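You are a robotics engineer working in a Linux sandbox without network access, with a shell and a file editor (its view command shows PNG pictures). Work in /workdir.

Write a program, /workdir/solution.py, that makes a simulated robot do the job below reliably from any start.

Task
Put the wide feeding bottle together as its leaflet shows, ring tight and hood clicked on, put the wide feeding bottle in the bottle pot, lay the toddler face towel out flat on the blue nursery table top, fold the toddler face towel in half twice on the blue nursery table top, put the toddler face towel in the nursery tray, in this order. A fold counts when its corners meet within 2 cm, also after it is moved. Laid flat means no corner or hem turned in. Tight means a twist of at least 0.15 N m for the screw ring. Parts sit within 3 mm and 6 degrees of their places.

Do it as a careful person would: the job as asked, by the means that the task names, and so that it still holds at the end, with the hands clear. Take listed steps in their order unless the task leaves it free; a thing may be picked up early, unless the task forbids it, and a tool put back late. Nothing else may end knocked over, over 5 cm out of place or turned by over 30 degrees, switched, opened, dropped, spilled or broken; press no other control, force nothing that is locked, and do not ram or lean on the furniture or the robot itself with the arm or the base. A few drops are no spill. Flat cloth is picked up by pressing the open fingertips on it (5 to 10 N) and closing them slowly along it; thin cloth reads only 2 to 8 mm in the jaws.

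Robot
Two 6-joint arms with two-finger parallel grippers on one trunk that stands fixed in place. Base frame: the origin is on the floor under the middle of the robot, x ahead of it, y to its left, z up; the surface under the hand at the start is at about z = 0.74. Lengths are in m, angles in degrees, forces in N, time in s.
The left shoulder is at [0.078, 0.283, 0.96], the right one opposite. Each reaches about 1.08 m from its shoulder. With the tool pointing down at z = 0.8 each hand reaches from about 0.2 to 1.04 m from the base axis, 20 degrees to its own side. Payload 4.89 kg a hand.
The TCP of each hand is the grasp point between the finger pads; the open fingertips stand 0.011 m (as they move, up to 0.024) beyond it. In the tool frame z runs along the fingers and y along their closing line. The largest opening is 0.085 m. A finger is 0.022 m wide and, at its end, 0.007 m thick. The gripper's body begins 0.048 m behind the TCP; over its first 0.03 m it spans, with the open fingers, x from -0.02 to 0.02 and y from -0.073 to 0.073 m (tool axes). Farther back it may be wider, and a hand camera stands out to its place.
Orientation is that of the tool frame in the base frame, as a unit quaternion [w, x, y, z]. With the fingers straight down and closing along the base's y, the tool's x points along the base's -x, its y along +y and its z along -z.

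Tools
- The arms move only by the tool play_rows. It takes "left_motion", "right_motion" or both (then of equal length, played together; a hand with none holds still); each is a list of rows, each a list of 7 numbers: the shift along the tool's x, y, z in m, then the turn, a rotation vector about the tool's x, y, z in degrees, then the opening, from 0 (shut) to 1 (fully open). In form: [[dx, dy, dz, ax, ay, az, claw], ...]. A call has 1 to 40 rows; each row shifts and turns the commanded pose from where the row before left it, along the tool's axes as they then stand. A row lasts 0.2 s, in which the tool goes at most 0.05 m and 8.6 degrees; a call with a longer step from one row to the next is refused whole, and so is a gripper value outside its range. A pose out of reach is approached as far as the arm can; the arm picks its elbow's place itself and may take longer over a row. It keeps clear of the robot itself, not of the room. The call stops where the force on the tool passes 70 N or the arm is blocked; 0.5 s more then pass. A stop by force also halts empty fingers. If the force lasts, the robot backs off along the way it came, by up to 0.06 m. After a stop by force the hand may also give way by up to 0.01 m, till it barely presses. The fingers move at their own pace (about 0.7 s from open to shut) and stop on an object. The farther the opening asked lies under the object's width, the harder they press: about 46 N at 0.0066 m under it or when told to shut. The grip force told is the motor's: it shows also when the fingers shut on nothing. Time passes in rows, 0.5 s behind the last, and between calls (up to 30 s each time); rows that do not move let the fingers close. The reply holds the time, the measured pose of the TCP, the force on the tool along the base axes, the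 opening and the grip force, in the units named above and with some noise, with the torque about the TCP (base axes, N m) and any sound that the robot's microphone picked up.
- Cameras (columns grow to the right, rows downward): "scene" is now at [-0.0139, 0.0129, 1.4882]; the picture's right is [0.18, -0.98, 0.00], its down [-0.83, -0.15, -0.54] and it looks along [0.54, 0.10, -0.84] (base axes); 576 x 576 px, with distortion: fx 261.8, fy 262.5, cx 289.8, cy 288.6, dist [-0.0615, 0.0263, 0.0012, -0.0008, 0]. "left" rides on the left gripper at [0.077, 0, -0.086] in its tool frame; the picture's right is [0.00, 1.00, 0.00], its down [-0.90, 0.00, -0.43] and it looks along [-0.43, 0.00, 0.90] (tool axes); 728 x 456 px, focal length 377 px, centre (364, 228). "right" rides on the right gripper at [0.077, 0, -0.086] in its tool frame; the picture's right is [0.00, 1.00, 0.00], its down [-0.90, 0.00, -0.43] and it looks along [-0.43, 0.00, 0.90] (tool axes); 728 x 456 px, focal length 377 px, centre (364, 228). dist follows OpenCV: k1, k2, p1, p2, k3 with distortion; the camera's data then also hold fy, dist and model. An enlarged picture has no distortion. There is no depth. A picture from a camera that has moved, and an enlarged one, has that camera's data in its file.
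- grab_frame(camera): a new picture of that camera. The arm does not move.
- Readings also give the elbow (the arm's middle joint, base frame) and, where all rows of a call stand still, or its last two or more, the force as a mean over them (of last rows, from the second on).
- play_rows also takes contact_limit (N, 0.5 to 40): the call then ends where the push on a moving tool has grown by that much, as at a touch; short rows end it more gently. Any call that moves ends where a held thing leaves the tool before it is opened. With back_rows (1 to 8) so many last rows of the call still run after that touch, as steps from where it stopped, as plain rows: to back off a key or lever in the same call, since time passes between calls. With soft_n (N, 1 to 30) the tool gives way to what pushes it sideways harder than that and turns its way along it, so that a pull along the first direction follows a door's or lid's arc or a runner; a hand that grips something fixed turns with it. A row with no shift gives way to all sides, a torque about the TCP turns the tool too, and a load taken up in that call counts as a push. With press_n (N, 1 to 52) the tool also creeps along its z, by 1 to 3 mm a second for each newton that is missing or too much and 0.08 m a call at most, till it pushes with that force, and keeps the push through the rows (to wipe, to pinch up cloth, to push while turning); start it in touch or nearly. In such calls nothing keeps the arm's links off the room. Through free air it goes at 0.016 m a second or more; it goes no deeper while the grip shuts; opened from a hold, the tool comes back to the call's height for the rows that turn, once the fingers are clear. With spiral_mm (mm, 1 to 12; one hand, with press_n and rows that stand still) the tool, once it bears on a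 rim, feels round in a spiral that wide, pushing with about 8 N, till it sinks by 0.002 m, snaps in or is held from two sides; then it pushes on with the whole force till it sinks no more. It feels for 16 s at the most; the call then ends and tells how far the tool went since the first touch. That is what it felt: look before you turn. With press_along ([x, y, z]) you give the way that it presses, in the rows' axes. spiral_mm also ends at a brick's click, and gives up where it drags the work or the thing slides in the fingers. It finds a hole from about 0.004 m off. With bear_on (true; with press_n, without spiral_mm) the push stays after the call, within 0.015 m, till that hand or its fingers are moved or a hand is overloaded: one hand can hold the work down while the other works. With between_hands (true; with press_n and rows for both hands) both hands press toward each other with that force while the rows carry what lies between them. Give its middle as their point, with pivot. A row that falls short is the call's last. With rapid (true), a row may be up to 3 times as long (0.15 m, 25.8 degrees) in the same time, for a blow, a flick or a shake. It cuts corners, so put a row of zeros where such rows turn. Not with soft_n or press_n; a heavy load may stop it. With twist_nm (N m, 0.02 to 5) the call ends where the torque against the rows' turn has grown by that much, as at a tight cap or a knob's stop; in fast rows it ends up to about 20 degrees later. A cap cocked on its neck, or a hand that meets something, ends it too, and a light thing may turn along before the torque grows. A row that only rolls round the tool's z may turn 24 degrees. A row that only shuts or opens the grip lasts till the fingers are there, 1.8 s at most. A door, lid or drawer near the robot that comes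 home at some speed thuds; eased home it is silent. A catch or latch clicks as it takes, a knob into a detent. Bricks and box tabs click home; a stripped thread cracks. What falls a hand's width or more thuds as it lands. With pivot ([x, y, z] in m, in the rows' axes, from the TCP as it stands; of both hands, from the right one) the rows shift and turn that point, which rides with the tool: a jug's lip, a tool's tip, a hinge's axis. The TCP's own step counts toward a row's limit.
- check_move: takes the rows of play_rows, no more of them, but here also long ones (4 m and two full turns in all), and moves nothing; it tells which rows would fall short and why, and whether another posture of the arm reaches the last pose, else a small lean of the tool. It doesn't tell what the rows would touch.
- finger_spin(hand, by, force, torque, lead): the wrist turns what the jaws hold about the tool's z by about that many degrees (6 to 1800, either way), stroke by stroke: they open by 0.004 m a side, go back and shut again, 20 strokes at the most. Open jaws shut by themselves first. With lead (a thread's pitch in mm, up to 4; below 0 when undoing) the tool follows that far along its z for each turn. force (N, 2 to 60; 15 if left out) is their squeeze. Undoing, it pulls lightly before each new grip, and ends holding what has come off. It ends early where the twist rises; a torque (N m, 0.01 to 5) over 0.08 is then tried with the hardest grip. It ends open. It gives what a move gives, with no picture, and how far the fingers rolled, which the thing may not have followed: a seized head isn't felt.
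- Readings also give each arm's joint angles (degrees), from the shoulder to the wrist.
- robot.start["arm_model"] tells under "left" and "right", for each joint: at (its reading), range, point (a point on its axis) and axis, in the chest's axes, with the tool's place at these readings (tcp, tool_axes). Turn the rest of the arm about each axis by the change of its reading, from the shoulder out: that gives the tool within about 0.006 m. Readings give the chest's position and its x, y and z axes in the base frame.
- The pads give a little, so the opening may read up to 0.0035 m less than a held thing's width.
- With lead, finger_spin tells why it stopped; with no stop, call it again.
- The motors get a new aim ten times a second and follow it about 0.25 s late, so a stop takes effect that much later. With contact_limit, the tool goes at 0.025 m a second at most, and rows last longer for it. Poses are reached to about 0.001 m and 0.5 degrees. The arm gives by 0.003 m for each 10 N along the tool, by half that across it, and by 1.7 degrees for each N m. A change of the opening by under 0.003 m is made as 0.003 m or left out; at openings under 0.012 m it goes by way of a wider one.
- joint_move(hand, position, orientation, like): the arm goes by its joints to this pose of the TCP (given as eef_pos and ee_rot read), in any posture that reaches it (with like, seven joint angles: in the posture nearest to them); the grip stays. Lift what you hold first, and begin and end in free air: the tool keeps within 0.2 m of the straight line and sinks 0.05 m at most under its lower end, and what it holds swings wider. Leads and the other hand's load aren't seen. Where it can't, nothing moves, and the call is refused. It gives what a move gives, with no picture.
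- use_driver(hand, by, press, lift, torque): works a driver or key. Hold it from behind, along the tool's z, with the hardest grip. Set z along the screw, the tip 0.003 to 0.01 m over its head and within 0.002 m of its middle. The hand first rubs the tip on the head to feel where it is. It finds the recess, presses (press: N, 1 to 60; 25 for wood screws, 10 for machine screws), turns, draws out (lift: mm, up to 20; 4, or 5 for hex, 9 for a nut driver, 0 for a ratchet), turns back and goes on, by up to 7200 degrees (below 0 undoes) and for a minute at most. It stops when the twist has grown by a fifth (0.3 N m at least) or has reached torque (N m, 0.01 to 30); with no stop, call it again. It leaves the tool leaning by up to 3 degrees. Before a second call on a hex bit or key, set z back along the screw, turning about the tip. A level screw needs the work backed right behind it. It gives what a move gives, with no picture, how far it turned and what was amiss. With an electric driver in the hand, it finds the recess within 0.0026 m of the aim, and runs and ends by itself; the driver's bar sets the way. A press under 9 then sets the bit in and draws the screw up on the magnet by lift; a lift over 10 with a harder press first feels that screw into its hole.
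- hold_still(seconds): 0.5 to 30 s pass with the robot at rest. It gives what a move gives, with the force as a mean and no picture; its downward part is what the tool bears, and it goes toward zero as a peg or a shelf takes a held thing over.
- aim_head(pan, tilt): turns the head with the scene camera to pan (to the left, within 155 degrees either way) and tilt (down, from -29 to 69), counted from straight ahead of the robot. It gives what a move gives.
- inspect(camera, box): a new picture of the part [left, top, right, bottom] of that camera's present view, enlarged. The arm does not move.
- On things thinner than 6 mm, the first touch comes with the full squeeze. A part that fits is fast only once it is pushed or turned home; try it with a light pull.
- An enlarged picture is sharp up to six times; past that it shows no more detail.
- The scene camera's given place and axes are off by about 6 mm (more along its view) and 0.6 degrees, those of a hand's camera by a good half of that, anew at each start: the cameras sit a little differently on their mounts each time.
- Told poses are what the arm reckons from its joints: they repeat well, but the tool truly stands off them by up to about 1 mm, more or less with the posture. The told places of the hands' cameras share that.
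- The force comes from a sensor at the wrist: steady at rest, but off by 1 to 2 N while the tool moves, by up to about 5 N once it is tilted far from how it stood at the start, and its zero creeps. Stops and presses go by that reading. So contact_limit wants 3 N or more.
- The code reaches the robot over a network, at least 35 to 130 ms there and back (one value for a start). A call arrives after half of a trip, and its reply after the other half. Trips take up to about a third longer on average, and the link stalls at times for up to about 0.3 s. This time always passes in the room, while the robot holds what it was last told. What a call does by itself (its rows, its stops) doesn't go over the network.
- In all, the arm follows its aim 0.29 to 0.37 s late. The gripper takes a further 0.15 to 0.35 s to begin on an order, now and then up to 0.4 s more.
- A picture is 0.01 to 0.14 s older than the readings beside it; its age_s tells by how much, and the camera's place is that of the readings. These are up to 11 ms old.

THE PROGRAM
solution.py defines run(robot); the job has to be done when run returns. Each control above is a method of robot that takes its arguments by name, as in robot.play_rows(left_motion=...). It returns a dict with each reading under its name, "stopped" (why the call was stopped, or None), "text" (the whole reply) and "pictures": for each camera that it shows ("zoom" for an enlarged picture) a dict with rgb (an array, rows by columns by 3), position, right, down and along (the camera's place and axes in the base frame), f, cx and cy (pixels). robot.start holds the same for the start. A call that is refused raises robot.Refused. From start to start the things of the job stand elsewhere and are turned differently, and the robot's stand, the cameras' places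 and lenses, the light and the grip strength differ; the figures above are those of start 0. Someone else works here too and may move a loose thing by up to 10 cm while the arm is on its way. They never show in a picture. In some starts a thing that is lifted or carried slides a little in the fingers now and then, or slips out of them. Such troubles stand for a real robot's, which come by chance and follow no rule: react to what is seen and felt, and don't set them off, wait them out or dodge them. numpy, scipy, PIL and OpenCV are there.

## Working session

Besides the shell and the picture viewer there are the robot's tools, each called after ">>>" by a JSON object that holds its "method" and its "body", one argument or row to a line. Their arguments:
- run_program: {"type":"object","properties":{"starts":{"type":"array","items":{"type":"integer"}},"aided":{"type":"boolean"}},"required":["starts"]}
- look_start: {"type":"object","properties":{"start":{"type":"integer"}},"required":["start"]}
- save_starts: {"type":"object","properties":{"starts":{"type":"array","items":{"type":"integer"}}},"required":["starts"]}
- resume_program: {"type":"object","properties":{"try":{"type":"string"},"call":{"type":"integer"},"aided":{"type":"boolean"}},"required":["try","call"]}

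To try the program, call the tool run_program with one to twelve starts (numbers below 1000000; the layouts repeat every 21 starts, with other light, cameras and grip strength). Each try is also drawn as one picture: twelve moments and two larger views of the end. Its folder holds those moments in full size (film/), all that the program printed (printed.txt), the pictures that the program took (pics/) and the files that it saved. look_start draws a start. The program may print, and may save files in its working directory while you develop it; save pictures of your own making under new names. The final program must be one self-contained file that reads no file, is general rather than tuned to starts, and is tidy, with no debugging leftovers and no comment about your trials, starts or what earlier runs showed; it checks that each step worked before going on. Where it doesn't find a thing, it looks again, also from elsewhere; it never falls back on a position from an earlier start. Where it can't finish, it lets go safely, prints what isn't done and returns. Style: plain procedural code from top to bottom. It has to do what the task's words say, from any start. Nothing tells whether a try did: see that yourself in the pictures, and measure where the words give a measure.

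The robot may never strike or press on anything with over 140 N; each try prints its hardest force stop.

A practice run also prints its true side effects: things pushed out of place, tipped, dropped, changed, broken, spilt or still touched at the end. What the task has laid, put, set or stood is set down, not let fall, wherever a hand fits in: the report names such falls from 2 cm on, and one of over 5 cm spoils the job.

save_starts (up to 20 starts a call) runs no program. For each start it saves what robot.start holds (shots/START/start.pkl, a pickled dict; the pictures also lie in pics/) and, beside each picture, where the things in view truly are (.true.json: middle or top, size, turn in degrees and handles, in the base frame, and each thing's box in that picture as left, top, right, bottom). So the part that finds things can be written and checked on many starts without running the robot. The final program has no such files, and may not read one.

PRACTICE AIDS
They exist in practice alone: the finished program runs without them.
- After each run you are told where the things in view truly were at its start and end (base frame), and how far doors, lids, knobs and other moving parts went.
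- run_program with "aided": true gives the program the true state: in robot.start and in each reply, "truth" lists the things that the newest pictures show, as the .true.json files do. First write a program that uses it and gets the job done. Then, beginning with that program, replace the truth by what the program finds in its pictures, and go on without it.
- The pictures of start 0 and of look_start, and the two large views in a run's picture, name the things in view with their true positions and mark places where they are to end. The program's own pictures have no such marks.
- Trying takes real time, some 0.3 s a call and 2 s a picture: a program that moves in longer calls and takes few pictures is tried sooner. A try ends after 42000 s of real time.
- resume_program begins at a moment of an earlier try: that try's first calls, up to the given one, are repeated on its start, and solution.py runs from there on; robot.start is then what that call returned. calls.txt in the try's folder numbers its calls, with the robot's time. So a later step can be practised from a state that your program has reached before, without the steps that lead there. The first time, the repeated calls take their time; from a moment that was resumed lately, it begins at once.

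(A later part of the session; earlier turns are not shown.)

```bash
cd /workdir; cat dev/s5c_fold.py dev/s9_run.py dev/dbg.py dev/x6.py dev/x5.py dev/b.sh
```

```text
# ---------------------------------------------------------------- folding the towel

def hem_grips(tips, inward):
    """Pinches, by hand, at both ends of the hem between a left and a right corner, and whether both can be made."""
    hem = unit(tips[1] - tips[0])
    grips = {hand: edge_grip(tip + INSET * SIDE[hand] * hem, inward, bearing(SIDE[hand] * hem))
             for hand, tip in zip(HANDS, tips)}
    return grips, all([can_grip(hand, grip) for hand, grip in grips.items()])


def fold_gauge(robot, hand, way):
    """Measures a fold that is about to be let go, along the side hem under the hand's camera: how far ahead of the
    hand the resting hem lies, how far behind it the crease, and how far to the side that side hem. None if it can't."""
    view = hand_view(robot, hand, half=0.17, z=CLOTH)
    points = grid((0, 0), 0.17, 0.001)[view['cloth'] > 0]
    along, out = points @ way, points @ -heading(AIM[hand][3])
    if np.sum(along > 0.02) < 200:
        return None
    side = np.sort(out[along > 0.02])[-30]
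    band = np.sort(along[(out > side - 0.035) & (out < side - 0.005)])
    return (band[-30], -band[30], side) if len(band) > 1000 else None


def swing_over(robot, stays, insets, way, length, rest, still_to_go):
    """Folds the pinched hem over, in an arc low enough to leave the rest where it lies, down to the height rest.
    Halfway each hand looks at the corner that it heads for; it stops a little short, and goes the last bit by what it
    measures there. Tells if it came out right."""
    starts = {hand: tcp(hand)[:2] for hand in stays}

    def follow(arc):
        play(robot, [{hand: to(start + part * (stays[hand] + insets[hand] - 0.06 * way - start),
                               TABLE + rest + rise * (length - 0.07), step=0.018) for hand, start in starts.items()}
                     for part, rise in arc])

    follow([(0.15, 0.15), (0.42, 0.27), (0.65, 0.27), (0.65, 0.27)])
    seen = {hand: corner_below(robot, hand, tip, 0.04) for hand, tip in stays.items()}
    stays = {hand: outermost(seen[hand], way) if seen[hand] else tip for hand, tip in stays.items()}
    follow([(0.88, 0.14), (1, 0), (1, 0)])
    for _ in range(3):
        gauges = {hand: fold_gauge(robot, hand, way) for hand in stays}
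        if None in gauges.values() or not all(map(has_cloth, stays)):
            return False
        ahead = {hand: still_to_go(*gauge[:2]) for hand, gauge in gauges.items()}
        if not all(abs(ahead[hand]) < 0.05 and 0.015 < gauges[hand][0] - ahead[hand] < 0.07 for hand in stays):
            return False
        inward = {hand: heading(AIM[hand][3]) for hand in stays}
        shifts = {hand: ahead[hand] * way + (insets[hand] @ inward[hand] - gauges[hand][2]) * inward[hand] for hand in stays}
        if max(map(np.linalg.norm, shifts.values())) < 0.004:
            break
        play(robot, [{hand: to(AIM[hand][:2] + part * shift, TABLE + rest + rise, step=0.01) for hand, shift in shifts.items()}
                     for part, rise in ((0.5, 0.008), (1, 0), (1, 0))])
    return True


def folded_box(robot, depth, width, layers):
    """The corners, in the order of box_of, if the towel lies as a tidy oblong of about that size; else None."""
    outline, area = look_at_towel(robot, CLOTH + 0.0025 * layers)
    box = box_of(outline)
    sides = np.linalg.norm(box[[2, 1]] - box[0], axis=1)
    return box if np.abs(sides - 0.008 - (depth, width)).max() < 0.025 and area > 0.83 * sides.prod() else None


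def fold_lengthwise(robot, tips):
    """Folds the flat towel with both hands, its far hem onto the near one, till the crease lies halfway. The upper
    layer is put down a little to the right, since the second fold will push its left end out."""
    stays, moves = tips.reshape(2, 2, 2)
    hem, way = unit(stays[1] - stays[0]), unit((stays - moves).sum(0))
    grips, possible = hem_grips(moves, way)
    if not possible or not hem_grips(stays - 0.03 * way, -way)[1]:
        return False
    hover(robot, grips)
    seen = [corner_below(robot, hand, tip) for hand, tip in zip(HANDS, moves)]
    if None in seen:
        return False
    folded = pinch(robot, hem_grips(np.array([outermost(corner, way) for corner in seen]), way)[0], TABLE + 0.033)
    if folded:
        insets = {hand: ((INSET - 0.003) * SIDE[hand] + SKEW) * hem for hand in HANDS}
        folded = swing_over(robot, dict(zip(HANDS, stays)), insets, way, TOWEL[0], 0.039,
                            lambda ahead, behind: 1.65 * (ahead + behind - TOWEL[0] / 2))
        play(robot, [{hand: to(AIM[hand][:2] + 0.008 * way, TABLE + 0.044, lean=lean_toward(hand, way, 25))
                      for hand in HANDS}])
    let_go(robot, HANDS, 0.075)
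    return folded


def fold_across(robot):
    """Folds the left end of the strip onto its right end, with one hand that takes both layers."""
    for attempt in range(4):
        box = folded_box(robot, TOWEL[0] / 2, TOWEL[1], 2)
        if box is None:
            return False
        tips, creases = box.reshape(2, 2, 2)
        way, inset = unit(tips[1] - tips[0]), 0.45 * (creases - tips).mean(0)
        hand = 'left' if reach('left', tips[1] + inset) < max(0.85, reach('right', tips[0] + inset)) else 'right'
        grip = edge_grip(tips[0] + inset, way, bearing(inset), 6 + attempt, 0.05, 0.07)
        can_grip(hand, grip)
        hover(robot, {hand: grip}, 0.83)
        seen = corner_below(robot, hand, tips[0])
        if seen is None:
            continue
        for key in ('start', 'end'):
            grip[key] = grip[key] + outermost(seen, way) - tips[0]
        if pinch(robot, {hand: grip}, TABLE + 0.036) and jaws(hand) > 0.0058:
            folded = swing_over(robot, {hand: tips[1]}, {hand: inset - 0.005 * unit(inset)}, way, TOWEL[1], 0.052,
                                lambda ahead, behind: ahead - 0.054)
            let_go(robot, [hand])
            return folded
        let_go(robot, [hand], grip['gap'])
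    return False


def lay_folded(robot, length, middle, yaw, floor, lean=28):
    """Lifts the folded towel by its last fold and lays it down, loose ends first. The hand leans back as far as makes
    up for how the layers shift on each other in the bend."""
    back, hang = heading(yaw + 90), length - 0.03
    lean *= np.sign(AIM['right'][5])
    end = middle + back * (length / 2 - 0.046)
    start, high = end - back * (hang + 0.02), TABLE + hang + 0.08
    if 'pot' in PLACE and gap_to('pot', np.linspace(AIM['right'][:2], start, 20)).min() < 0.09:
        high = TABLE + hang + height_of('bottle') + 0.03
    go(robot, 'right', to(AIM['right'][:2] - heading(AIM['right'][3] + 90) * hang / 2, TABLE + hang, step=0.015),
       to(z=high, step=0.03), to(start, high, yaw, lean=lean, step=0.03), to(), to(), to(z=floor + hang + 0.006, step=0.015),
       to(start + 0.03 * back, floor + hang - 0.019, lean=lean, step=0.015), to(end, floor + 0.046, lean=lean, step=0.015), to())
    kept = has_cloth('right')
    let_go(robot, ['right'], 0.04)
    return kept


def grip_folded(robot):
    """Pinches all the layers at the last fold. Gives the folded towel's length, or None."""
    for _ in range(3):
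        box = folded_box(robot, TOWEL[0] / 2, TOWEL[1] / 2, 4)
        if box is None:
            return None
        left, right = box[::2].mean(0), box[1::2].mean(0)
        grip = edge_grip(left, unit(right - left), bearing(across(right - left)), 10, 0.06, FULLY_OPEN)
        hover(robot, {'right': grip}, 0.83)
        if pinch(robot, {'right': grip}, TABLE + 0.04) and jaws('right') > 0.0085:
            return np.linalg.norm(right - left)
        let_go(robot, ['right'], FULLY_OPEN)
    return None


def put_in_tray(robot):
    length = grip_folded(robot)
    if length is None or not lay_folded(robot, length, PLACE['tray'][:2], (PLACE['tray'][2] + 45) % 90 - 45, TABLE + 0.004):
        return False
    box = folded_box(robot, TOWEL[0] / 2, TOWEL[1] / 2, 6)
    return box is not None and gap_to('tray', box).max() < 0.012


def do_towel(robot):
    for attempt in range(5):
        if fold_lengthwise(robot, spread_towel(robot, attempt > 0)) and fold_across(robot) and put_in_tray(robot):
            return
    raise GiveUp('the towel is not folded in the tray')


# ---------------------------------------------------------------- the job

def begin(robot):
    READING.update(robot.start)
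    for hand in HANDS:
        AIM[hand] = measured_pose(hand, [0, 0, 0, 0, 0, 0, FULLY_OPEN])
        SCENE[hand] = camera_shift(robot.start['pictures'][hand], hand)
    SCENE['offset'] = np.zeros(2)
    survey(robot)


def let_go_safely(robot):
    """Lowers whatever the hands hold till it rests, and opens them."""
    for hand in HANDS:
        if AIM[hand][6] < 0.001:
            go(robot, hand, to(z=TABLE + (HELD[hand][1] - 0.005 if hand in HELD else 0.04), step=0.005), contact_limit=4)
            release(robot, hand, FULLY_OPEN)


def run(robot):
    to_do = ['putting the bottle together', 'standing it in the pot', 'spreading, folding and traying the towel']
    try:
        begin(robot)
        assemble_bottle(robot)
        del to_do[0]
        way = put_in_pot(robot)
        to_do = to_do[1:] + ['sliding the pot back'] * bool(way)
        do_towel(robot)
        del to_do[0]
        if way:
            return_pot(robot, way)
    except (GiveUp, robot.Refused) as trouble:
        print(f'Stopped: {trouble}. Not done: {"; ".join(to_do)}.')
        let_go_safely(robot)
    park(robot)


# ================= development harness =================
import pickle as _pk, time as _tm, sys as _sys, traceback as _tb
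from PIL import Image as _Im
_T0=_tm.time(); CAP=5400
def log(*a):
    with open('log.txt','a') as f: f.write(' '.join(str(x) for x in a)+'\n')
def _where():
    f=_sys._getframe(2); out=[]
    while f:
        n=f.f_code.co_name
        if n not in ('go','play','run','call','_run','hand_picture','<module>','assemble_bottle','wrapped') and f.f_code.co_filename==_where.__code__.co_filename: out.append(f'{n}:{f.f_lineno}' if len(out)<1 else n)
        f=f.f_back
    return '<'.join(out[:3])
def _r(v,k=1000): return ','.join(f'{x*k:.1f}'.rstrip('0').rstrip('.') for x in np.ravel(v))
_SHORT={'wide feeding bottle':'bottle','grip sleeve':'sleeve','air vent':'vent','amber teat':'teat','screw ring':'ring','teat hood':'hood','bottle pot':'pot'}
TRUTH={}
class _Spy:
    def __init__(s,robot): s.r=robot; s.start=robot.start; s.Refused=robot.Refused; s.n=0; s.old={}
    def __getattr__(s,name):
        def call(**k):
            if _tm.time()-_T0>CAP: raise RuntimeError('wall cap')
            w=_where(); r=getattr(s.r,name)(**k); s.n+=1
            if r.get('pictures') and name in ('grab_frame','inspect'):
                p=next(iter(r['pictures'].values())); f=f"{s.n:03d}_{k['camera'][0]}_"+'_'.join(x.split(':')[0] for x in w.split('<')[1:])
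                _Im.fromarray(p['rgb']).save(f+'.jpg',quality=92); _pk.dump((p,r.get('truth'),{'AIM':dict(AIM),'PLACE':dict(PLACE),'offset':SCENE.get('offset'),'edge':SCENE.get('edge'),'shift':{h:SCENE.get(h) for h in HANDS},'R':{a:b for a,b in READING.items() if a!='pictures'}}),open(f+'.pkl','wb'))
                new=[]
                for t in r.get('truth') or []:
                    if 'centre' in t: TRUTH[t['name']]=t
                    if t['name'] in _SHORT and 'centre' in t:
                        v=np.r_[t['centre'],t['tilt']/1000]; o=s.old.get(t['name'])
                        if o is None or np.abs(v-o).max()>0.0011: new.append(f"{_SHORT[t['name']]}({_r(v)})"); s.old[t['name']]=v
                    if 'own_corners' in t:
                        v=np.array(t['own_corners']); o=s.old.get('towel')
                        if o is None or np.abs(v-o).max()>0.0011: new.append('towel '+' '.join(f'({_r(c)})' for c in v)+f" open {t['lies_open']}"); s.old['towel']=v
                log(f'#{s.n} PIC {f}',*new)
            elif 'time' in r:
                hs=[h for h in HANDS if k.get(h+'_motion')] or list(HANDS); o={a:b for a,b in k.items() if 'motion' not in a and a!='rapid'}
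                ex=[l[:70] for l in r['text'].split('\n') if l.startswith('heard')]
                st=(r['stopped'] or '').split(';')[0].replace('stopped in ','').replace('the force on the tool changed by as much as was asked','touch')
                log(f"#{s.n} {r['time']:.0f}s {w}",*[f"{h[0].upper()}({_r(r[h+'_eef_pos'])}) o{r[h+'_opening']*1000:.1f} F({_r(r[h+'_contact_force'],1)})"+(f" T({_r(r[h+'_wrist_torque'],100)})" if o else '') for h in hs],o or '',st,*ex)
            return r
        return call
def _trace(name,fmt):
    inner=globals()[name]
    def wrapped(*a,**k):
        r=inner(*a,**k); t=fmt(r,*a,**k)
        if t: log('   ',name,t)
        return r
    globals()[name]=wrapped
_trace('find_near',lambda r,v,n,xy,*a,**k: f'{n} {r[0]:.2f} d({_r(r[1]-xy)})' if _sys._getframe(2).f_code.co_name!='glance' else '')
_trace('glance',lambda r,ro,h,w: f'{w} {r} '+' '.join(f'{n}({_r(p[:2].round(3))})' for n,p in PLACE.items() if n in ROUND))
_trace('survey',lambda r,ro: ' '.join(f'{n}({_r(p[:2].round(3))})' for n,p in PLACE.items()))
_trace('look_at_towel',lambda r,*a: f'area {r[1]:.4f} '+' '.join(f"({_r(c['tip'].round(3))}|{c['angle']:.0f})" for c in corners_of(r[0])))
_trace('corner_below',lambda r,ro,h,e,*a: 'none' if not r else f"d({_r(r['tip']-e)}) {r['angle']:.0f}")
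_trace('outermost',lambda r,c,w: f"({_r(r)}) way({_r(w,100)})")
_trace('lowest_tip',lambda r,*a: 'none' if r is None else f"({_r(r.round(3))})")
_trace('hem_shows',lambda r,v,c,t: f"({_r(c['tip'].round(3))}|{c['angle']:.0f}) {r:.3f}")
_trace('fold_gauge',lambda r,ro,h,w: 'none' if r is None else f"{h[0]} front,back,side {_r(np.round(r,3))} d {1000*(r[0]+r[1]):.0f}")
_trace('draw_taut',lambda r,*a: f'{r:.3f}')
_trace('change_hands',lambda r,ro,h,t,l: f'length {l:.3f}')
_trace('towel_place',lambda r: f'at ({_r(r[0].round(3))}) yaw {r[1]} run {r[2]*1000:.0f}' if _sys._getframe(2).f_code.co_name=='draw_out' else '')
_trace('box_of',lambda r,o: f"{_r(np.linalg.norm(r[[2,1]]-r[0],axis=1))} fill {cv2.contourArea(o.astype(np.float32))/np.linalg.norm(r[[2,1]]-r[0],axis=1).prod():.2f}")
for _n in('fold_lengthwise','fold_across','put_in_tray','way_aside','take_diagonal','pinch_corners'): _trace(_n,lambda r,*a: f'=> {r}'.replace('array',''))
def shot(robot,hands=(),box=[190,150,450,410]):
    robot.inspect(camera='scene',box=box)
    for h in hands: hand_view(robot,h)
def _stages():
    global pinch,let_go,draw_taut,has_cloth
    p0,l0,d0=pinch,let_go,draw_taut
    def pinch(robot,grips,*a,**k):
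        r=p0(robot,grips,*a,**k)
        if _sys._getframe(1).f_code.co_name not in('pinch_middle',): shot(robot,grips)
        return r
    def let_go(robot,hands,*a,**k):
        if _sys._getframe(1).f_code.co_name in('fold_lengthwise','lay_folded','lay_flat'): shot(robot,hands)
        return l0(robot,hands,*a,**k)
    global take_lowest_tip
    t0=take_lowest_tip
    def take_lowest_tip(robot,h,t):
        r=t0(robot,h,t); shot(robot,box=[170,0,430,260]); hand_picture(robot,t); return r
    def draw_taut(robot,*a):
        r=d0(robot,*a); shot(robot,box=[150,40,450,340]); return r
_run=run
def run(robot):
    try: (globals().get('experiment') or _run)(_Spy(robot))
    except Exception: log(_tb.format_exc()); print(_tb.format_exc()[-300:])
    log('END wall',round(_tm.time()-_T0))
def clear_parts(robot):
    tray=PLACE['tray'][:2]; fast=dict(step=0.13,turn=20)
    names={v:k for k,v in _SHORT.items()}
    for i,n in enumerate(['sleeve','vent','teat','ring','hood']):
        t=TRUTH.get(names[n]); c=np.array(t['centre'][:2]) if t else PLACE[n][:2]
        h='right' if reach('right',c)<0.86 else 'left'
        park(robot,[o for o in HANDS if o!=h]); z=TABLE+PARTS[n]['hold']; yaw=grip_yaws(h,n)[0]
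        d=np.array([SCENE['edge'][0]+0.17+0.065*i,tray[1]-0.21 if h=='right' else PLACE['basket'][1]+0.22])
        go(robot,h,to(c,0.91,yaw,PARTS[n]['wide'],**fast),to(),to(z=z,step=0.05),to(),to(gap=0),to(z=0.92,step=0.08),to(d,0.92,0,**fast),to(),to(z=z+0.004,step=0.06),to(),to(gap=0.08),to(z=0.91,step=0.08),rapid=True)
        MOUNTED.append(n); PLACE.pop(n,None)
    h=close_on(robot,'bottle',False)[0]
    if h=='left':
        set_down(robot,h); close_on(robot,'bottle',False)
    ROUND['bottle']+=[(0.159,0.0125)]
    return put_in_pot(robot)
STOP=None
def experiment(robot):
    global CAP
    CAP=1900
    _stages()
    begin(robot)
    clear_parts(robot); log('CLEARED')
    try:
        tips=spread_towel(robot,False); log('FLAT')
        if fold_lengthwise(robot,tips) and fold_across(robot) and put_in_tray(robot): log('TOWEL DONE')
    except GiveUp as e:
        log('GIVEUP',e); print('GIVEUP',e); let_go_safely(robot)
    park(robot); shot(robot)
def experiment(robot):
    _stages()
    begin(robot); way=None
    try:
        assemble_bottle(robot); way=put_in_pot(robot); log('BOTTLE DONE')
    except GiveUp as e:
        log('GIVEUP',e); print('GIVEUP',e); let_go_safely(robot)
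    try:
        do_towel(robot); log('TOWEL DONE')
    except GiveUp as e:
        log('GIVEUP',e); print('GIVEUP',e); let_go_safely(robot)
    if way: return_pot(robot,way)
    park(robot); shot(robot)
#!/bin/bash
cd /workdir; dev/mk.sh dev/s1_head.py dev/s2_vision.py dev/s3_move.py dev/s4_bottle.py dev/s5a_cloth.py dev/s5b_towel.py dev/s5c_fold.py dev/s9_run.py "$@"
```

```bash
cd /workdir; cat dev/s4_bottle.py
```

```text
# ---------------------------------------------------------------- the bottle

def room_at(xy, z, yaw, gap, but=()):
    """The least distance between a hand that points down and the things on the table."""
    discs = [((0, side * across), radius, over) for side in (-1, 1) for across, radius, over in
             ((gap / 2 + 0.004, 0.012, -0.022), (gap / 2 + 0.016, 0.017, 0.012), (0.053, 0.022, 0.043))]
    discs += [((0, 0), 0.045, 0.07), ((-0.077, 0), 0.04, 0.055)]
    room = 1.0
    for offset, radius, over in discs:
        centre, height = xy + turned(offset, yaw), z + over - TABLE
        for name in PLACE:
            if name not in but and height < height_of(name) + (0.03 if name == 'basket' else 0.004):
                room = min(room, gap_to(name, centre) - radius + (LEAFLET_LEAN * height if name == 'leaflet' else 0))
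    return room


def grip_yaws(hand, name):
    """Two yaws at right angles between which the hand can roll round a part; the second is None without the room."""
    yaws = np.arange(-120, 121, 15)
    part = PARTS[name]
    rooms = np.array([room_at(PLACE[name][:2], TABLE + part['hold'], yaw, part['wide'], [name]) for yaw in yaws])
    sweeps = np.array([rooms[first:first + 7].min() for first in range(len(yaws) - 6)])
    best = np.argmax(np.minimum(sweeps, 0.012) - 2e-5 * np.abs(yaws[:-6]))
    if sweeps[best] > 0.004 and hand == 'right':
        return yaws[best], yaws[best + 6]
    return yaws[np.argmax(np.minimum(rooms, 0.015) - 2e-5 * np.abs(yaws))], None


def free_spot(name, hand, near):
    """A place on the table, in reach of this hand and the right one, with room all round for the hand."""
    spots = grid(SCENE['middle'], 0.35, 0.01).reshape(-1, 2)
    spots = spots[(inside_table(spots) > 0.07) & (np.maximum(reach(hand, spots), reach('right', spots)) < 0.8)
                  & (reach('right', spots) > 0.36)]
    if 'leaflet' in PLACE:
        spots = spots[(PLACE['leaflet'][:2] - spots) @ heading(PLACE['leaflet'][2]) > 0.07]
    if len(spots) == 0:
        raise GiveUp('no part of the table top is in reach')
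    room = np.zeros(len(spots))
    for other in PLACE:
        if other != name:
            tall = other == 'bottle' or name == 'bottle' and other in PARTS
            room = np.minimum(room, gap_to(other, spots) - (0.135 if tall else 0.085))
    return spots[np.argmax(room - 0.02 * np.linalg.norm(spots - near, axis=1))]


def holds(hand):
    least, most = PARTS[HELD[hand][0]]['reads']
    return least < jaws(hand) < most


def lose(robot, hand):
    """Forgets a part that is no longer properly in the jaws."""
    PLACE.pop(HELD.pop(hand)[0], None)
    go(robot, hand, to(gap=0.06))


def release(robot, hand, gap):
    HELD.pop(hand, None)
    go(robot, hand, to(gap=gap), to(z=AIM[hand][2] + 0.03, step=0.015), to(z=max(TRAVEL, AIM[hand][2] + 0.03)))


def carry(robot, hand, xy, yaw, over):
    """Takes the held part to a place, its foot at least that high over the table. Tells if it is still held."""
    start = AIM[hand][:2]
    way = start + np.linspace(0, 1, 30)[:, None] * (xy - start)
    passed = [height_of(name) + SLIDE + 0.005 for name in PLACE if name != 'leaflet' and gap_to(name, way).min() < 0.11]
    z = TABLE + HELD[hand][1] + max([over] + passed)
    park(robot, [other for other in HANDS if other != hand])
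    rise = [to(z=min(z, AIM[hand][2] + 0.015), step=0.008), to(z=z, step=0.035)] if AIM[hand][2] < z else []
    stopped = go(robot, hand, *rise, to(xy, z, yaw, step=0.04), to())
    if stopped and holds(hand):
        stopped = go(robot, hand, to(z=z), to(xy, z, yaw), to())
    if stopped or not holds(hand):
        lose(robot, hand)
    return hand in HELD


def set_down(robot, hand):
    """Stands the held part on a free spot of the table."""
    name, hold = HELD[hand]
    spot = free_spot(name, hand, AIM[hand][:2])
    if carry(robot, hand, spot, 0, SLIDE + 0.01):
        go(robot, hand, to(z=TABLE + hold + SLIDE))
        go(robot, hand, to(z=TABLE + hold - 0.004, step=0.004), contact_limit=4)
        PLACE[name] = np.r_[tcp(hand)[:2], 0]
        release(robot, hand, FULLY_OPEN if name == 'sleeve' else 0.07)


def close_on(robot, name, centred):
    """Finds a standing part and shuts a hand on it; with centred, from two sides in turn, which puts it on the
    hand's axis. Gives the hand and, if the part was centred, its place."""
    part = PARTS[name]
    hold = TABLE + part['hold'] + (0.004 if name == 'bottle' and 'teat' in MOUNTED else 0)
    for _ in range(6):
        if name not in PLACE:
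            search(robot, name)
        expected = PLACE[name][:2].copy()
        hand = 'right' if reach('right', expected) < max(0.85, reach('left', expected)) else 'left'
        travel(robot, hand, expected, grip_yaws(hand, name)[0], part['wide'], TRAVEL + 0.02 * (name == 'bottle'))
        if not glance(robot, hand, name):
            del PLACE[name]
            continue
        xy = PLACE[name][:2]
        if np.linalg.norm(xy - expected) > 0.045:
            continue
        first, second = grip_yaws(hand, name)
        go(robot, hand, to(xy, yaw=first), to(z=max(hold + 0.02, 0.825, TABLE + height_of(name) + 0.025)))
        if go(robot, hand, to(z=hold, step=0.005), contact_limit=6):
            continue
        if find_near(hand_view(robot, hand, xy, 0.3), name, xy, 0.003)[0] < 0.2:
            continue
        line_up(robot, hand, tcp(hand)[:2], hold)
        place = None
        if centred and second is not None:
            go(robot, hand, to(gap=part['snug']))
            before, across = tcp(hand)[:2], heading(first + 90)
            go(robot, hand, to(gap=part['wide']), to(yaw=second, turn=23), to(), to(gap=0))
            place = tcp(hand)[:2] + across * ((before - tcp(hand)[:2]) @ across)
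        else:
            go(robot, hand, to(gap=0))
        HELD[hand] = (name, tcp(hand)[2] - TABLE)
        if holds(hand):
            del PLACE[name]
            return hand, place
        release(robot, hand, part['wide'])
    raise GiveUp(f'the {name} could not be gripped')


def fetch(robot, name):
    """Takes a part centred in the right hand, first moving it to where that can be done. Gives its place."""
    for _ in range(4):
        hand, place = close_on(robot, name, True)
        if place is not None:
            return place
        set_down(robot, hand)
    raise GiveUp(f'there is no room to centre the {name}')


def centre_bottle(robot):
    """Finds the bottle's axis by the fingers, which also lines up what lies on its neck."""
    PLACE['bottle'] = np.r_[fetch(robot, 'bottle'), 0]
    SCENE['axis'], SCENE['yaw'] = PLACE['bottle'][:2].copy(), AIM['right'][3]
    release(robot, 'right', PARTS['bottle']['wide'])


def stand_bottle_clear(robot):
    """Moves the bottle to where the hand can get at each of the other parts without touching it."""
    if 'bottle' not in PLACE:
        search(robot, 'bottle')
    crowded = any(name not in PLACE or gap_to(name, PLACE['bottle'][:2]) < 0.125 for name in PARTS if name != 'bottle')
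    if crowded or reach('right', PLACE['bottle']) > 0.8:
        set_down(robot, close_on(robot, 'bottle', False)[0])
    centre_bottle(robot)


def bring_over_bottle(robot, name):
    """Fetches a part and holds it just over the bottle, on its axis, with the hand turned as it was when it found
    that axis. Gives the hand's place for that, or None."""
    place, yaw = fetch(robot, name), SCENE['yaw']
    off = turned(place - tcp('right')[:2], yaw - AIM['right'][3])
    if 'bottle' not in PLACE or np.linalg.norm(PLACE['bottle'][:2] - SCENE['axis']) > 0.012:
        set_down(robot, 'right')
        centre_bottle(robot)
        return None
    target = SCENE['axis'] - off
    if not carry(robot, 'right', target, yaw, 0):
        return None
    if find_near(hand_view(robot, 'right'), 'bottle', SCENE['axis'], 0.003)[0] < 0.15:
        set_down(robot, 'right')
        search(robot, 'bottle')
        centre_bottle(robot)
        return None
    line_up(robot, 'right', target)
    return target


def over_seat(name):
    """How far the foot of the part in the right hand is over its seat."""
    return tcp('right')[2] - HELD['right'][1] - TABLE - PARTS[name]['seat']


def rock(robot):
    """Rocks the held part round on its foot under a light push, so that a rim under it guides it to the middle."""
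    xy = AIM['right'][:2]
    leans = [to(xy, tilt=tilt, lean=lean) for tilt, lean in 5 * heading(np.arange(0, 721, 45))]
    go(robot, 'right', *leans, to(xy), to(), press_n=5, pivot=[0, 0, float(HELD['right'][1])])


def lower_to_seat(robot, name, target, clear, slack):
    """Lowers the held part by touch from that far over its seat; where it lands on a rim, it rocks it and then tries
    close by."""
    seat = TABLE + PARTS[name]['seat'] + HELD['right'][1]
    go(robot, 'right', to(z=seat + clear, step=0.005), contact_limit=4)
    for shift in [np.zeros(2), *(0.0012 * heading(np.arange(0, 360, 90))), *(0.0022 * heading(np.arange(45, 360, 90)))]:
        line_up(robot, 'right', target + shift)
        touched = go(robot, 'right', to(z=seat - 0.007, step=0.003), contact_limit=4)
        if not touched or not holds('right'):
            return False
        before = 1.0
        while slack < over_seat(name) < before - 0.0015:
            before = over_seat(name)
            rock(robot)
        if over_seat(name) < slack:
            return True
        go(robot, 'right', to(z=tcp('right')[2] + 0.003), to(), to())
    return False


def seen_on_bottle(robot, name):
    view = hand_view(robot, 'right')
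    fit, xy = find_near(view, name, SCENE['axis'], 0.009, PARTS[name]['seat'])
    return fit > 0.35 and np.linalg.norm(xy - SCENE['axis']) < 0.009


def note_mounted(name):
    MOUNTED.append(name)
    PLACE.pop(name, None)
    LOOKS['bottle'].update(LOOKS[name])
    ROUND['bottle'] += [(height + PARTS[name]['seat'], radius) for height, radius in ROUND[name]]


def take_back(robot):
    """After a part did not go on: puts it down again, if it is still held, and finds the bottle's axis anew."""
    if 'right' in HELD:
        go(robot, 'right', to(z=TABLE + HELD['right'][1] + height_of('bottle') + SLIDE, step=0.015))
        set_down(robot, 'right')
    centre_bottle(robot)


def level_sleeve(robot):
    """Squeezes a sleeve level that has stuck askew on the bottle's shoulder, so that it slides on down."""
    fit, xy = find_near(hand_view(robot, 'right'), 'sleeve', SCENE['axis'], 0.03, 0.068)
    if fit > 0.35:
        go(robot, 'right', to(xy, yaw=SCENE['yaw'], gap=FULLY_OPEN), to(z=0.875))
        go(robot, 'right', to(z=0.828, step=0.005), contact_limit=4)
        go(robot, 'right', to(gap=0.05), to(gap=0.08), to(yaw=SCENE['yaw'] - 90, turn=23), to(), to(gap=0.05))
        PLACE['bottle'][:2] = xy
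        release(robot, 'right', 0.08)


def mount_sleeve(robot):
    """The soft sleeve is held squashed, so the jaws let it round out as it passes the neck and then the body."""
    for _ in range(4):
        if bring_over_bottle(robot, 'sleeve') is None:
            continue
        hold = TABLE + HELD['right'][1]
        if go(robot, 'right', to(z=hold + 0.107, step=0.005), contact_limit=3):
            take_back(robot)
            continue
        easing = [to(gap=gap) for gap in (0.033, 0.038, 0.042, 0.046)]
        go(robot, 'right', *easing, to(z=hold + 0.082, step=0.005), contact_limit=4)
        if jaws('right') < 0.055 or go(robot, 'right', to(z=0.81, step=0.005), contact_limit=4):
            z, yaw = AIM['right'][2:4]
            easing = [to(z=z - 0.003 * row, yaw=yaw - 8 * row, gap=0.047 + 0.003 * row) for row in range(1, 5)]
            go(robot, 'right', *easing, contact_limit=4)
        release(robot, 'right', 0.075)
        LOOKS['bottle'].update(LOOKS['sleeve'])
        if not seen_on_bottle(robot, 'sleeve'):
            level_sleeve(robot)
            centre_bottle(robot)
        if seen_on_bottle(robot, 'sleeve'):
            return note_mounted('sleeve')
        PLACE.pop('sleeve', None)
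    raise GiveUp('the sleeve did not slide down the bottle')


def mount_on_neck(robot, name):
    for _ in range(4):
        target = bring_over_bottle(robot, name)
        if target is None:
            continue
        if lower_to_seat(robot, name, target, 0.018, 0.007 if name == 'teat' else 0.004):
            release(robot, 'right', 0.055)
            if seen_on_bottle(robot, name):
                return note_mounted(name)
        take_back(robot)
    raise GiveUp(f'the {name} did not go onto the bottle')


def start_ring(robot):
    """Puts the ring over the teat and turns it onto the thread until it lifts the bottle. Gives how far it turned."""
    for _ in range(4):
        target = bring_over_bottle(robot, 'ring')
        if target is None:
            continue
        for _ in range(3):
            if not lower_to_seat(robot, 'ring', target, 0.02, 0.003):
                break
            go(robot, 'right', to(yaw=max(SCENE['yaw'] - 200, -130), turn=20), press_n=8)
            foot = tcp('right')[2]
            before = find_near(hand_view(robot, 'right'), 'sleeve', SCENE['axis'], 0.006, 0.011)[1]
            go(robot, 'right', to(z=foot + 0.02, step=0.007), to())
            after = find_near(hand_view(robot, 'right'), 'sleeve', SCENE['axis'], 0.012, 0.031)[1]
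            if holds('right') and np.linalg.norm(after - before) < 0.004:
                HELD['right'] = ('ring', foot - TABLE)
                del PLACE['bottle']
                return SCENE['yaw'] - AIM['right'][3]
            go(robot, 'right', to(yaw=SCENE['yaw'], turn=23))
        take_back(robot)
    raise GiveUp('the ring did not take the thread')


def turn_ring(robot, degrees):
    """Screws the ring on by that much, or off if below 0, stroke by stroke. Gives how far it went before it stuck."""
    done = 0.0
    while abs(degrees - done) > 1:
        stroke = np.clip(degrees - done, -330, 280)
        first = 150 if stroke > 0 else 190 + stroke
        go(robot, 'right', to(gap=0.062), to(yaw=first, turn=23), to(), to(gap=0))
        end = to(z=AIM['right'][2] - PITCH * stroke / 360, yaw=first - stroke, turn=12 if stroke > 0 else 20)
        stuck = go(robot, 'right', end, **{'twist_nm': 0.25} if stroke > 0 else {})
        done += first - AIM['right'][3]
        if stuck:
            break
    return done


def reseat_ring(robot, turns):
    """Unscrews a ring that has jammed, stirs the teat and the vent to the middle with it and starts it anew."""
    turn_ring(robot, -turns - 50)
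    xy, z = AIM['right'][:2], AIM['right'][2]
    stirring = [to(xy + 0.003 * heading(angle)) for angle in range(0, 721, 45)]
    go(robot, 'right', to(z=z + 0.0025), to(), *stirring, to(xy), to(z=z - 0.0015), to())
    go(robot, 'right', to(), to(yaw=AIM['right'][3] - 90, turn=15), press_n=4)
    return 90


def tighten_ring(robot, turns):
    """The left hand takes the bottle's body from the side, in the air, and the right hand screws the ring home. A ring
    that sticks long before the end of its thread has jammed on a vent that lies askew."""
    hold = HELD['right'][1]
    body, yaw, tilt = np.array([0.55, -0.05, 0.98]), -75, -80
    along = tool_axes([0, 0, 0, yaw, tilt, 0])[:, 2]
    near, far = body - 0.07 * along, body - 0.15 * along + [0, 0, 0.04]
    top = body[2] + hold - 0.062
    go(robot, 'right', to(z=top, step=0.035), to(body, step=0.04))
    if not holds('right'):
        raise GiveUp('the bottle slipped out of the hand')
    go(robot, 'left', to(far, far[2], yaw, FULLY_OPEN, tilt, step=0.08, turn=18), to(), rapid=True)
    go(robot, 'left', to(near, near[2], tilt=tilt), to(body, body[2], tilt=tilt, step=0.02), to(), to(gap=0))
    gripped, tight = 0.044 < jaws('left') < 0.06, False
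    for attempt in range(6 * gripped):
        if attempt:
            turns = reseat_ring(robot, turns if turns < 1.4 * THREAD else 0)
        turns += turn_ring(robot, 1.5 * THREAD - turns)
        tight = 0.8 * THREAD < turns < 1.4 * THREAD and holds('right')
        if tight:
            break
    hold -= top - tcp('right')[2]
    HELD['right'] = ('ring', hold)
    go(robot, 'left', to(gap=FULLY_OPEN), to(near, near[2], tilt=tilt, step=0.025), to(far, far[2], tilt=tilt))
    park(robot, ['left'])
    go(robot, 'right', to(SCENE['axis'], yaw=0), to(z=TABLE + hold + SLIDE, step=0.04))
    go(robot, 'right', to(z=TABLE + hold - 0.015, step=0.004), contact_limit=4)
    SCENE['axis'] = tcp('right')[:2]
    PLACE['bottle'] = np.r_[SCENE['axis'], 0]
    release(robot, 'right', 0.07)
    if not tight:
        raise GiveUp('the ring did not come tight')
    PARTS['ring']['seat'] -= PITCH * THREAD / 360
    PARTS['bottle'].update(hold=0.118, wide=0.070, snug=0.046, reads=PARTS['ring']['reads'])
    if not seen_on_bottle(robot, 'ring'):
        raise GiveUp('the bottle does not stand where it was put')
    note_mounted('ring')


def mount_hood(robot):
    for _ in range(4):
        target = bring_over_bottle(robot, 'hood')
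        if target is None:
            continue
        if lower_to_seat(robot, 'hood', target, 0.02, 0.006):
            for force in (35, 45, 52):
                heard = READING['text']
                go(robot, 'right', *[to()] * 4, press_n=force)
                if any(sound in heard + READING['text'] for sound in ('snap', 'click')):
                    note_mounted('hood')
                    HELD['right'] = ('hood', tcp('right')[2] - TABLE)
                    go(robot, 'right', to(z=tcp('right')[2] + 0.002))
                    del PLACE['bottle']
                    return
        take_back(robot)
    raise GiveUp('the hood did not click on')


def way_aside():
    """A way along the table's front edge that takes the pot off the towel's patch, or None if it is off it."""
    pot = PLACE.pop('pot')
    middle = towel_place()[0]
    PLACE['pot'], pot = pot, pot[:2].copy()
    forward = heading(SCENE['edge'][2])
    front = pot - forward * (inside_table(pot) - 0.042)
    best = (abs((pot - middle) @ across(forward)) + 0.04, None)
    for shift in np.arange(-0.45, 0.45, 0.01) if best[0] < 0.32 else ():
        spot = front + shift * across(forward)
        passed = np.r_[np.linspace(pot, front, 10)[1:], np.linspace(front, spot, 30)]
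        aside = min(abs((spot - middle) @ across(forward)), 0.34) - 0.02 * abs(shift) - 0.005 * (shift > 0)
        free = all(gap_to(name, passed).min() > 0.04 for name in OBLONG if name in PLACE)
        if free and aside > best[0] and 0.26 < reach('right', spot) < 0.84:
            best = (aside, [pot, front, spot])
    return best[1]


def slide_pot(robot, way):
    """Draws the pot along a way by the bottle, which the right hand holds in it."""
    z, beyond = tcp('right')[2], way[-1] + 0.005 * unit(way[-1] - way[-2])
    go(robot, 'right', to(z=z + 0.003), *[to(spot, step=0.012) for spot in (*way[1:-1], beyond, way[-1])], to())
    go(robot, 'right', to(z=z - 0.004, step=0.003), contact_limit=4)
    PLACE['pot'][:2] = way[-1]


def put_in_pot(robot):
    """Stands the bottle in the pot, and slides that aside if it is in the towel's way. Gives the way that it went."""
    hold = HELD['right'][1]
    for _ in range(5):
        if 'pot' not in PLACE:
            search(robot, 'pot')
        pot = PLACE['pot'][:2]
        if not carry(robot, 'right', pot + (0.05, 0), 0, 0.075):
            raise GiveUp('the bottle slipped out of the hand')
        if not glance(robot, 'right', 'pot'):
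            del PLACE['pot']
            continue
        pot = PLACE['pot'][:2]
        go(robot, 'right', to(pot, step=0.03), to())
        touched = go(robot, 'right', to(z=TABLE + hold - 0.008, step=0.005), contact_limit=4)
        view = hand_view(robot, 'right')
        if touched and tcp('right')[2] < TABLE + hold + SLIDE and find_near(view, 'pot', pot, 0.006)[0] > 0.25:
            PLACE.pop('bottle', None)
            way = way_aside()
            if way:
                slide_pot(robot, way)
            release(robot, 'right', 0.075)
            MOUNTED.append('bottle')
            return way
    raise GiveUp('the bottle did not go into the pot')


def return_pot(robot, way):
    """Slides the pot back to where it stood."""
    for _ in range(5):
        if 'pot' not in PLACE:
            search(robot, 'pot')
        travel(robot, 'right', PLACE['pot'][:2], 0, 0.08, 0.98)
        if not glance(robot, 'right', 'pot'):
            del PLACE['pot']
            continue
        pot = PLACE['pot'][:2].copy()
        if np.linalg.norm(pot - way[0]) < 0.02:
            return
        go(robot, 'right', to(pot), to(z=0.935))
        if not go(robot, 'right', to(z=TABLE + 0.142, step=0.005), contact_limit=4):
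            go(robot, 'right', to(gap=0))
            HELD['right'] = ('hood', 0.142)
            if holds('right'):
                slide_pot(robot, way[::-1] if np.linalg.norm(pot - way[0]) > 0.06 else [pot, way[0]])
        release(robot, 'right', 0.08)
    raise GiveUp('the pot is not back in its place')


def assemble_bottle(robot):
    stand_bottle_clear(robot)
    mount_sleeve(robot)
    centre_bottle(robot)
    mount_on_neck(robot, 'vent')
    mount_on_neck(robot, 'teat')
    centre_bottle(robot)
    tighten_ring(robot, start_ring(robot))
    mount_hood(robot)
```

```bash
cd /workdir; cat dev/s2_vision.py; ls runs/025_start0 | head -60
```

```text
# ---------------------------------------------------------------- pictures

def unit(vector):
    return np.asarray(vector, float) / max(np.linalg.norm(vector), 1e-9)


def heading(degrees):
    angle = np.radians(degrees)
    return np.stack([np.cos(angle), np.sin(angle)], -1)


def turned(points, degrees):
    cos, sin = heading(degrees)
    return np.asarray(points) @ np.array([[cos, sin], [-sin, cos]])


def grid(centre, half, cell):
    steps = np.arange(-half, half + cell / 2, cell)
    return np.stack(np.meshgrid(centre[0] + steps, centre[1] + steps, indexing='ij'), -1)


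def pixels(picture, xy, z):
    """Where the points xy at the height z lie in the picture."""
    xy = np.asarray(xy, float)
    ray = np.concatenate([xy, np.broadcast_to(z, xy.shape[:-1] + (1,))], -1) - picture['position']
    depth = np.maximum(ray @ picture['along'], 1e-3)
    x, y = ray @ picture['right'] / depth, ray @ picture['down'] / depth
    if 'dist' in picture:
        k1, k2, p1, p2 = picture['dist'][:4]
        r = x * x + y * y
        gain = 1 + k1 * r + k2 * r * r
        x, y = x * gain + 2 * p1 * x * y + p2 * (r + 2 * x * x), y * gain + p1 * (r + 2 * y * y) + 2 * p2 * x * y
    return np.stack([picture['cx'] + picture['f'] * x, picture['cy'] + picture.get('fy', picture['f']) * y], -1)


def smoothed(picture):
    return cv2.GaussianBlur(picture['rgb'].astype(np.float32), (0, 0), 0.8)


def towel_coloured(rgb):
    red, green, blue = np.moveaxis(rgb, -1, 0)
    mask = (red - blue > 0.3 * (red + blue) + 3) & (red > 0.95 * green) & (green > 0.55 * red)
    return cv2.morphologyEx(mask.astype(np.uint8), cv2.MORPH_OPEN, np.ones((3, 3), np.uint8))


def plan_view(picture, centre, half, cell, z=TABLE):
    """The picture laid out on a level plane (rows along x, columns along y), each cell named by its hue."""
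    at = pixels(picture, grid(centre, half, cell), z).astype(np.float32)
    rgb = cv2.remap(smoothed(picture), at[..., 0], at[..., 1], cv2.INTER_LINEAR)
    logs = np.log(rgb + 2)
    hue = logs[..., ::2] - logs[..., 1:2]
    green = rgb[..., 1]
    seen = green > 0
    if not seen.any():
        raise GiveUp('a camera shows nothing of the table')
    blueness = hue[..., 1] - hue[..., 0]
    lit = seen & (green >= 0.5 * np.percentile(green[seen], 70))
    table = lit & (np.abs(blueness - np.percentile(blueness[lit], 88, method='nearest')) < 0.13)
    hue -= np.median(hue[table], 0)
    light = logs[..., 1] - np.median(logs[table, 1])
    label = np.argmin([np.square(hue - np.float32(own)).sum(-1) for own in HUES.values()], 0)
    label[~seen | (np.isin(label, (1, 2)) & (light < -0.65))] = -1
    return {'label': label, 'light': light, 'cloth': towel_coloured(rgb), 'corner': np.asarray(centre[:2]) - half,
            'cell': cell, 'eye': picture['position']}


def mask_of(view, weights):
    return np.float32([weights.get(hue, 0) for hue in HUES] + [0])[view['label']]


def sample(view, image, xy):
    """The values of an image that has the cells of the view, at the points xy."""
    cells = np.round((np.asarray(xy) - view['corner']) / view['cell']).astype(int)
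    return image[np.clip(cells[..., 0], 0, image.shape[0] - 1), np.clip(cells[..., 1], 0, image.shape[1] - 1)]


def outline_model(name):
    """Outward normals round a thing and, for each, the points (x, y, height) that may make its outline there."""
    if name in ROUND:
        normals = heading(np.arange(0, 360, 12))
        return normals, np.array([[[*normal * radius, height] for height, radius in ROUND[name]]
                                  for normal in normals])
    length, width, height = OBLONG[name]
    if name == 'leaflet':
        edge = [((-1, 0), [(0, y, 0)]) for y in np.linspace(-0.95, 0.95, 16) * width]
        edge += [((0, side), [(LEAFLET_LEAN * z, side * width, z)]) for side in (-1, 1)
                 for z in (0.01, 0.02, 0.03, 0.04, 0.05)]
    else:
        rim = [((side, 0), (side * length, part * width)) for side in (-1, 1) for part in np.linspace(-0.8, 0.8, 7)]
        rim += [((0, side), (part * length, side * width)) for side in (-1, 1) for part in np.linspace(-0.8, 0.8, 7)]
        edge = [(normal, [(*xy, height), (*(np.array(xy) - 0.005 * np.array(normal)), 0)]) for normal, xy in rim]
    return np.array([normal for normal, _ in edge], float), np.array([points for _, points in edge])


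def outline_fit(view, name, spots, yaws=(0,), lift=0.0, blur=0.002):
    """The spot and yaw at which the thing's outline best parts its own hues from the rest, and how well (0 to 1)."""
    own = cv2.GaussianBlur(mask_of(view, LOOKS[name]), (0, 0), 0.7 * blur / view['cell'])
    normals, points = outline_model(name)
    eye = view['eye']
    stretch = ((eye[2] - TABLE) / (eye[2] - TABLE - lift - points[..., 2]))[..., None]
    best = (-1.0, spots[0], 0)
    for yaw in yaws:
        out = turned(normals, yaw)
        shadow = eye[:2] + (spots[:, None, None] + turned(points[..., :2], yaw) - eye[:2]) * stretch
        outermost = np.argmax((shadow * out[:, None]).sum(-1), -1)
        edge = np.take_along_axis(shadow, outermost[..., None, None], 2)[:, :, 0]
        score = (sample(view, own, edge - blur * out) - sample(view, own, edge + blur * out)).mean(1)
        score += 0.25 * (sample(view, own, edge - 2.5 * blur * out) - sample(view, own, edge + 2.5 * blur * out)).mean(1)
        if score.max() / 1.1 > best[0]:
            best = (score.max() / 1.1, spots[score.argmax()], yaw)
    return best


def find_in(view, name, spots, yaws=(0,), lift=0.0, step=0.004, blur=0.002):
    """Looks for a thing at the given spots, which lie a step apart; gives how well it fits, its place and its yaw."""
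    if len(spots) == 0:
        return 0.0, np.zeros(2), 0
    _, xy, yaw = outline_fit(view, name, spots, yaws, lift, max(step, blur))
    yaws = yaw + np.arange(-6, 7, 1.5) if len(yaws) > 1 else yaws
    return outline_fit(view, name, grid(xy, 1.5 * step, step / 6).reshape(-1, 2), yaws, lift, blur)


def gap_to(name, xy):
    """How far the points xy lie outside the footprint of a thing; behind the leaflet's foot counts as inside."""
    offset = turned(np.asarray(xy) - PLACE[name][:2], -PLACE[name][2])
    if name in ROUND:
        return np.linalg.norm(offset, axis=-1) - max(radius for _, radius in ROUND[name])
    beyond = np.abs(offset) - OBLONG[name][:2]
    if name == 'leaflet':
        beyond[..., 0] = -offset[..., 0]
    return np.linalg.norm(np.maximum(beyond, 0), axis=-1) + np.minimum(beyond.max(-1), 0)


def height_of(name):
    name = 'bottle' if name == 'pot' and 'bottle' in MOUNTED else name
    return max(height for height, _ in ROUND[name]) if name in ROUND else OBLONG[name][2]


def inside_table(xy):
    """How far the points xy lie inside the front and back edges of the table top."""
    depth = (np.asarray(xy) - SCENE['edge'][:2]) @ heading(SCENE['edge'][2])
    return np.minimum(depth, TABLE_DEPTH - depth)


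def trace_table(view):
    """Finds the table's front edge from the line where its front face parts from what lies before it."""
    top = cv2.blur(mask_of(view, {'table': 1}), (3, 3))
    starts = np.stack(np.broadcast_arrays(np.arange(0.1, 0.6, 0.002), 0.0), -1)[:, None]
    best = (0.25, None)
    for yaw in np.arange(-15, 16):
        line = starts + np.linspace(-0.3, 0.3, 40)[:, None] * heading(yaw + 90)
        score = np.mean([sample(view, top, line + (step, 0)) - sample(view, top, line - (step, 0))
                         for step in (0.003, 0.008, 0.02)], (0, 2))
        if score.max() > best[0]:
            best = (score.max(), np.r_[starts[score.argmax(), 0], yaw])
    if best[1] is None:
        raise GiveUp('the table top is not in view')
    SCENE['edge'] = best[1]
    SCENE['edge'][0] += (best[1][0] - view['eye'][0]) * TABLE_THICK / (view['eye'][2] - TABLE)


def find_anywhere(view, name):
    """Looks for a thing wherever it could stand: near its hues, on the table and not inside a larger thing."""
    half = view['cell'] * (len(view['label']) - 1) / 2
    step = 0.005 if name in ROUND else 0.012
    spots = grid(view['corner'] + half, half, step).reshape(-1, 2)
    size = round((0.07 if name in ROUND else 0.3) / view['cell'])
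    for weights, least in ((LOOKS[name], 0.02 if name in ROUND else 0.15), ({'table': 1}, 0.1)):
        spots = spots[sample(view, cv2.blur(mask_of(view, weights), (size, size)), spots) > least]
    spots = spots[inside_table(spots) > 0.012]
    for other in [*OBLONG, 'bottle'][:4 if name == 'hood' else 3]:
        if other != name and other in PLACE:
            spots = spots[gap_to(other, spots) > 0.012]
    if name in ROUND:
        return find_in(view, name, spots, step=step, blur=1.5 * view['cell'])
    yaws = np.arange(-24, 25, 6) if name == 'leaflet' else np.arange(-90, 90, 9)
    return find_in(view, name, spots, yaws, step=step, blur=0.004)


def find_near(view, name, xy, within=0.012, lift=0.0):
    return find_in(view, name, grid(xy, within, 0.003).reshape(-1, 2), lift=lift, step=0.003, blur=0.0015)[:2]


002_s_begin_experiment.jpg
002_s_begin_experiment.pkl
003_s_survey_begin.jpg
003_s_survey_begin.pkl
010_r_glance_close_on.jpg
010_r_glance_close_on.pkl
013_r_close_on_clear_parts.jpg
013_r_close_on_clear_parts.pkl
016_r_glance_put_in_pot.jpg
016_r_glance_put_in_pot.pkl
019_r_put_in_pot_clear_parts.jpg
019_r_put_in_pot_clear_parts.pkl
024_s_look_at_towel_spread_towel.jpg
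024_s_look_at_towel_spread_towel.pkl
025_s_look_at_towel_spread_towel.jpg
025_s_look_at_towel_spread_towel.pkl
026_s_look_at_towel_pinch_middle.jpg
026_s_look_at_towel_pinch_middle.pkl
027_s_look_at_towel_pinch_middle.jpg
027_s_look_at_towel_pinch_middle.pkl
030_l_pinch_middle_spread_towel.jpg
030_l_pinch_middle_spread_towel.pkl
039_r_take_lowest_tip_take_lowest_tip.jpg
039_r_take_lowest_tip_take_lowest_tip.pkl
041_r_take_lowest_tip_take_lowest_tip.jpg
041_r_take_lowest_tip_take_lowest_tip.pkl
043_r_take_lowest_tip_take_lowest_tip.jpg
043_r_take_lowest_tip_take_lowest_tip.pkl
046_s_take_lowest_tip_take_diagonal.jpg
046_s_take_lowest_tip_take_diagonal.pkl
047_r_take_diagonal_spread_towel.jpg
047_r_take_diagonal_spread_towel.pkl
049_r_take_lowest_tip_take_lowest_tip.jpg
049_r_take_lowest_tip_take_lowest_tip.pkl
051_r_take_lowest_tip_take_lowest_tip.jpg
051_r_take_lowest_tip_take_lowest_tip.pkl
053_r_take_lowest_tip_take_lowest_tip.jpg
053_r_take_lowest_tip_take_lowest_tip.pkl
056_s_take_lowest_tip_take_diagonal.jpg
056_s_take_lowest_tip_take_diagonal.pkl
057_r_take_diagonal_spread_towel.jpg
057_r_take_diagonal_spread_towel.pkl
059_r_take_lowest_tip_take_lowest_tip.jpg
059_r_take_lowest_tip_take_lowest_tip.pkl
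061_r_take_lowest_tip_take_lowest_tip.jpg
061_r_take_lowest_tip_take_lowest_tip.pkl
063_r_take_lowest_tip_take_lowest_tip.jpg
063_r_take_lowest_tip_take_lowest_tip.pkl
066_s_take_lowest_tip_take_diagonal.jpg
066_s_take_lowest_tip_take_diagonal.pkl
067_r_take_diagonal_spread_towel.jpg
067_r_take_diagonal_spread_towel.pkl
069_r_take_lowest_tip_take_lowest_tip.jpg
069_r_take_lowest_tip_take_lowest_tip.pkl
071_r_take_lowest_tip_take_lowest_tip.jpg
071_r_take_lowest_tip_take_lowest_tip.pkl
073_r_take_lowest_tip_take_lowest_tip.jpg
073_r_take_lowest_tip_take_lowest_tip.pkl
076_s_take_lowest_tip_take_diagonal.jpg
076_s_take_lowest_tip_take_diagonal.pkl
```

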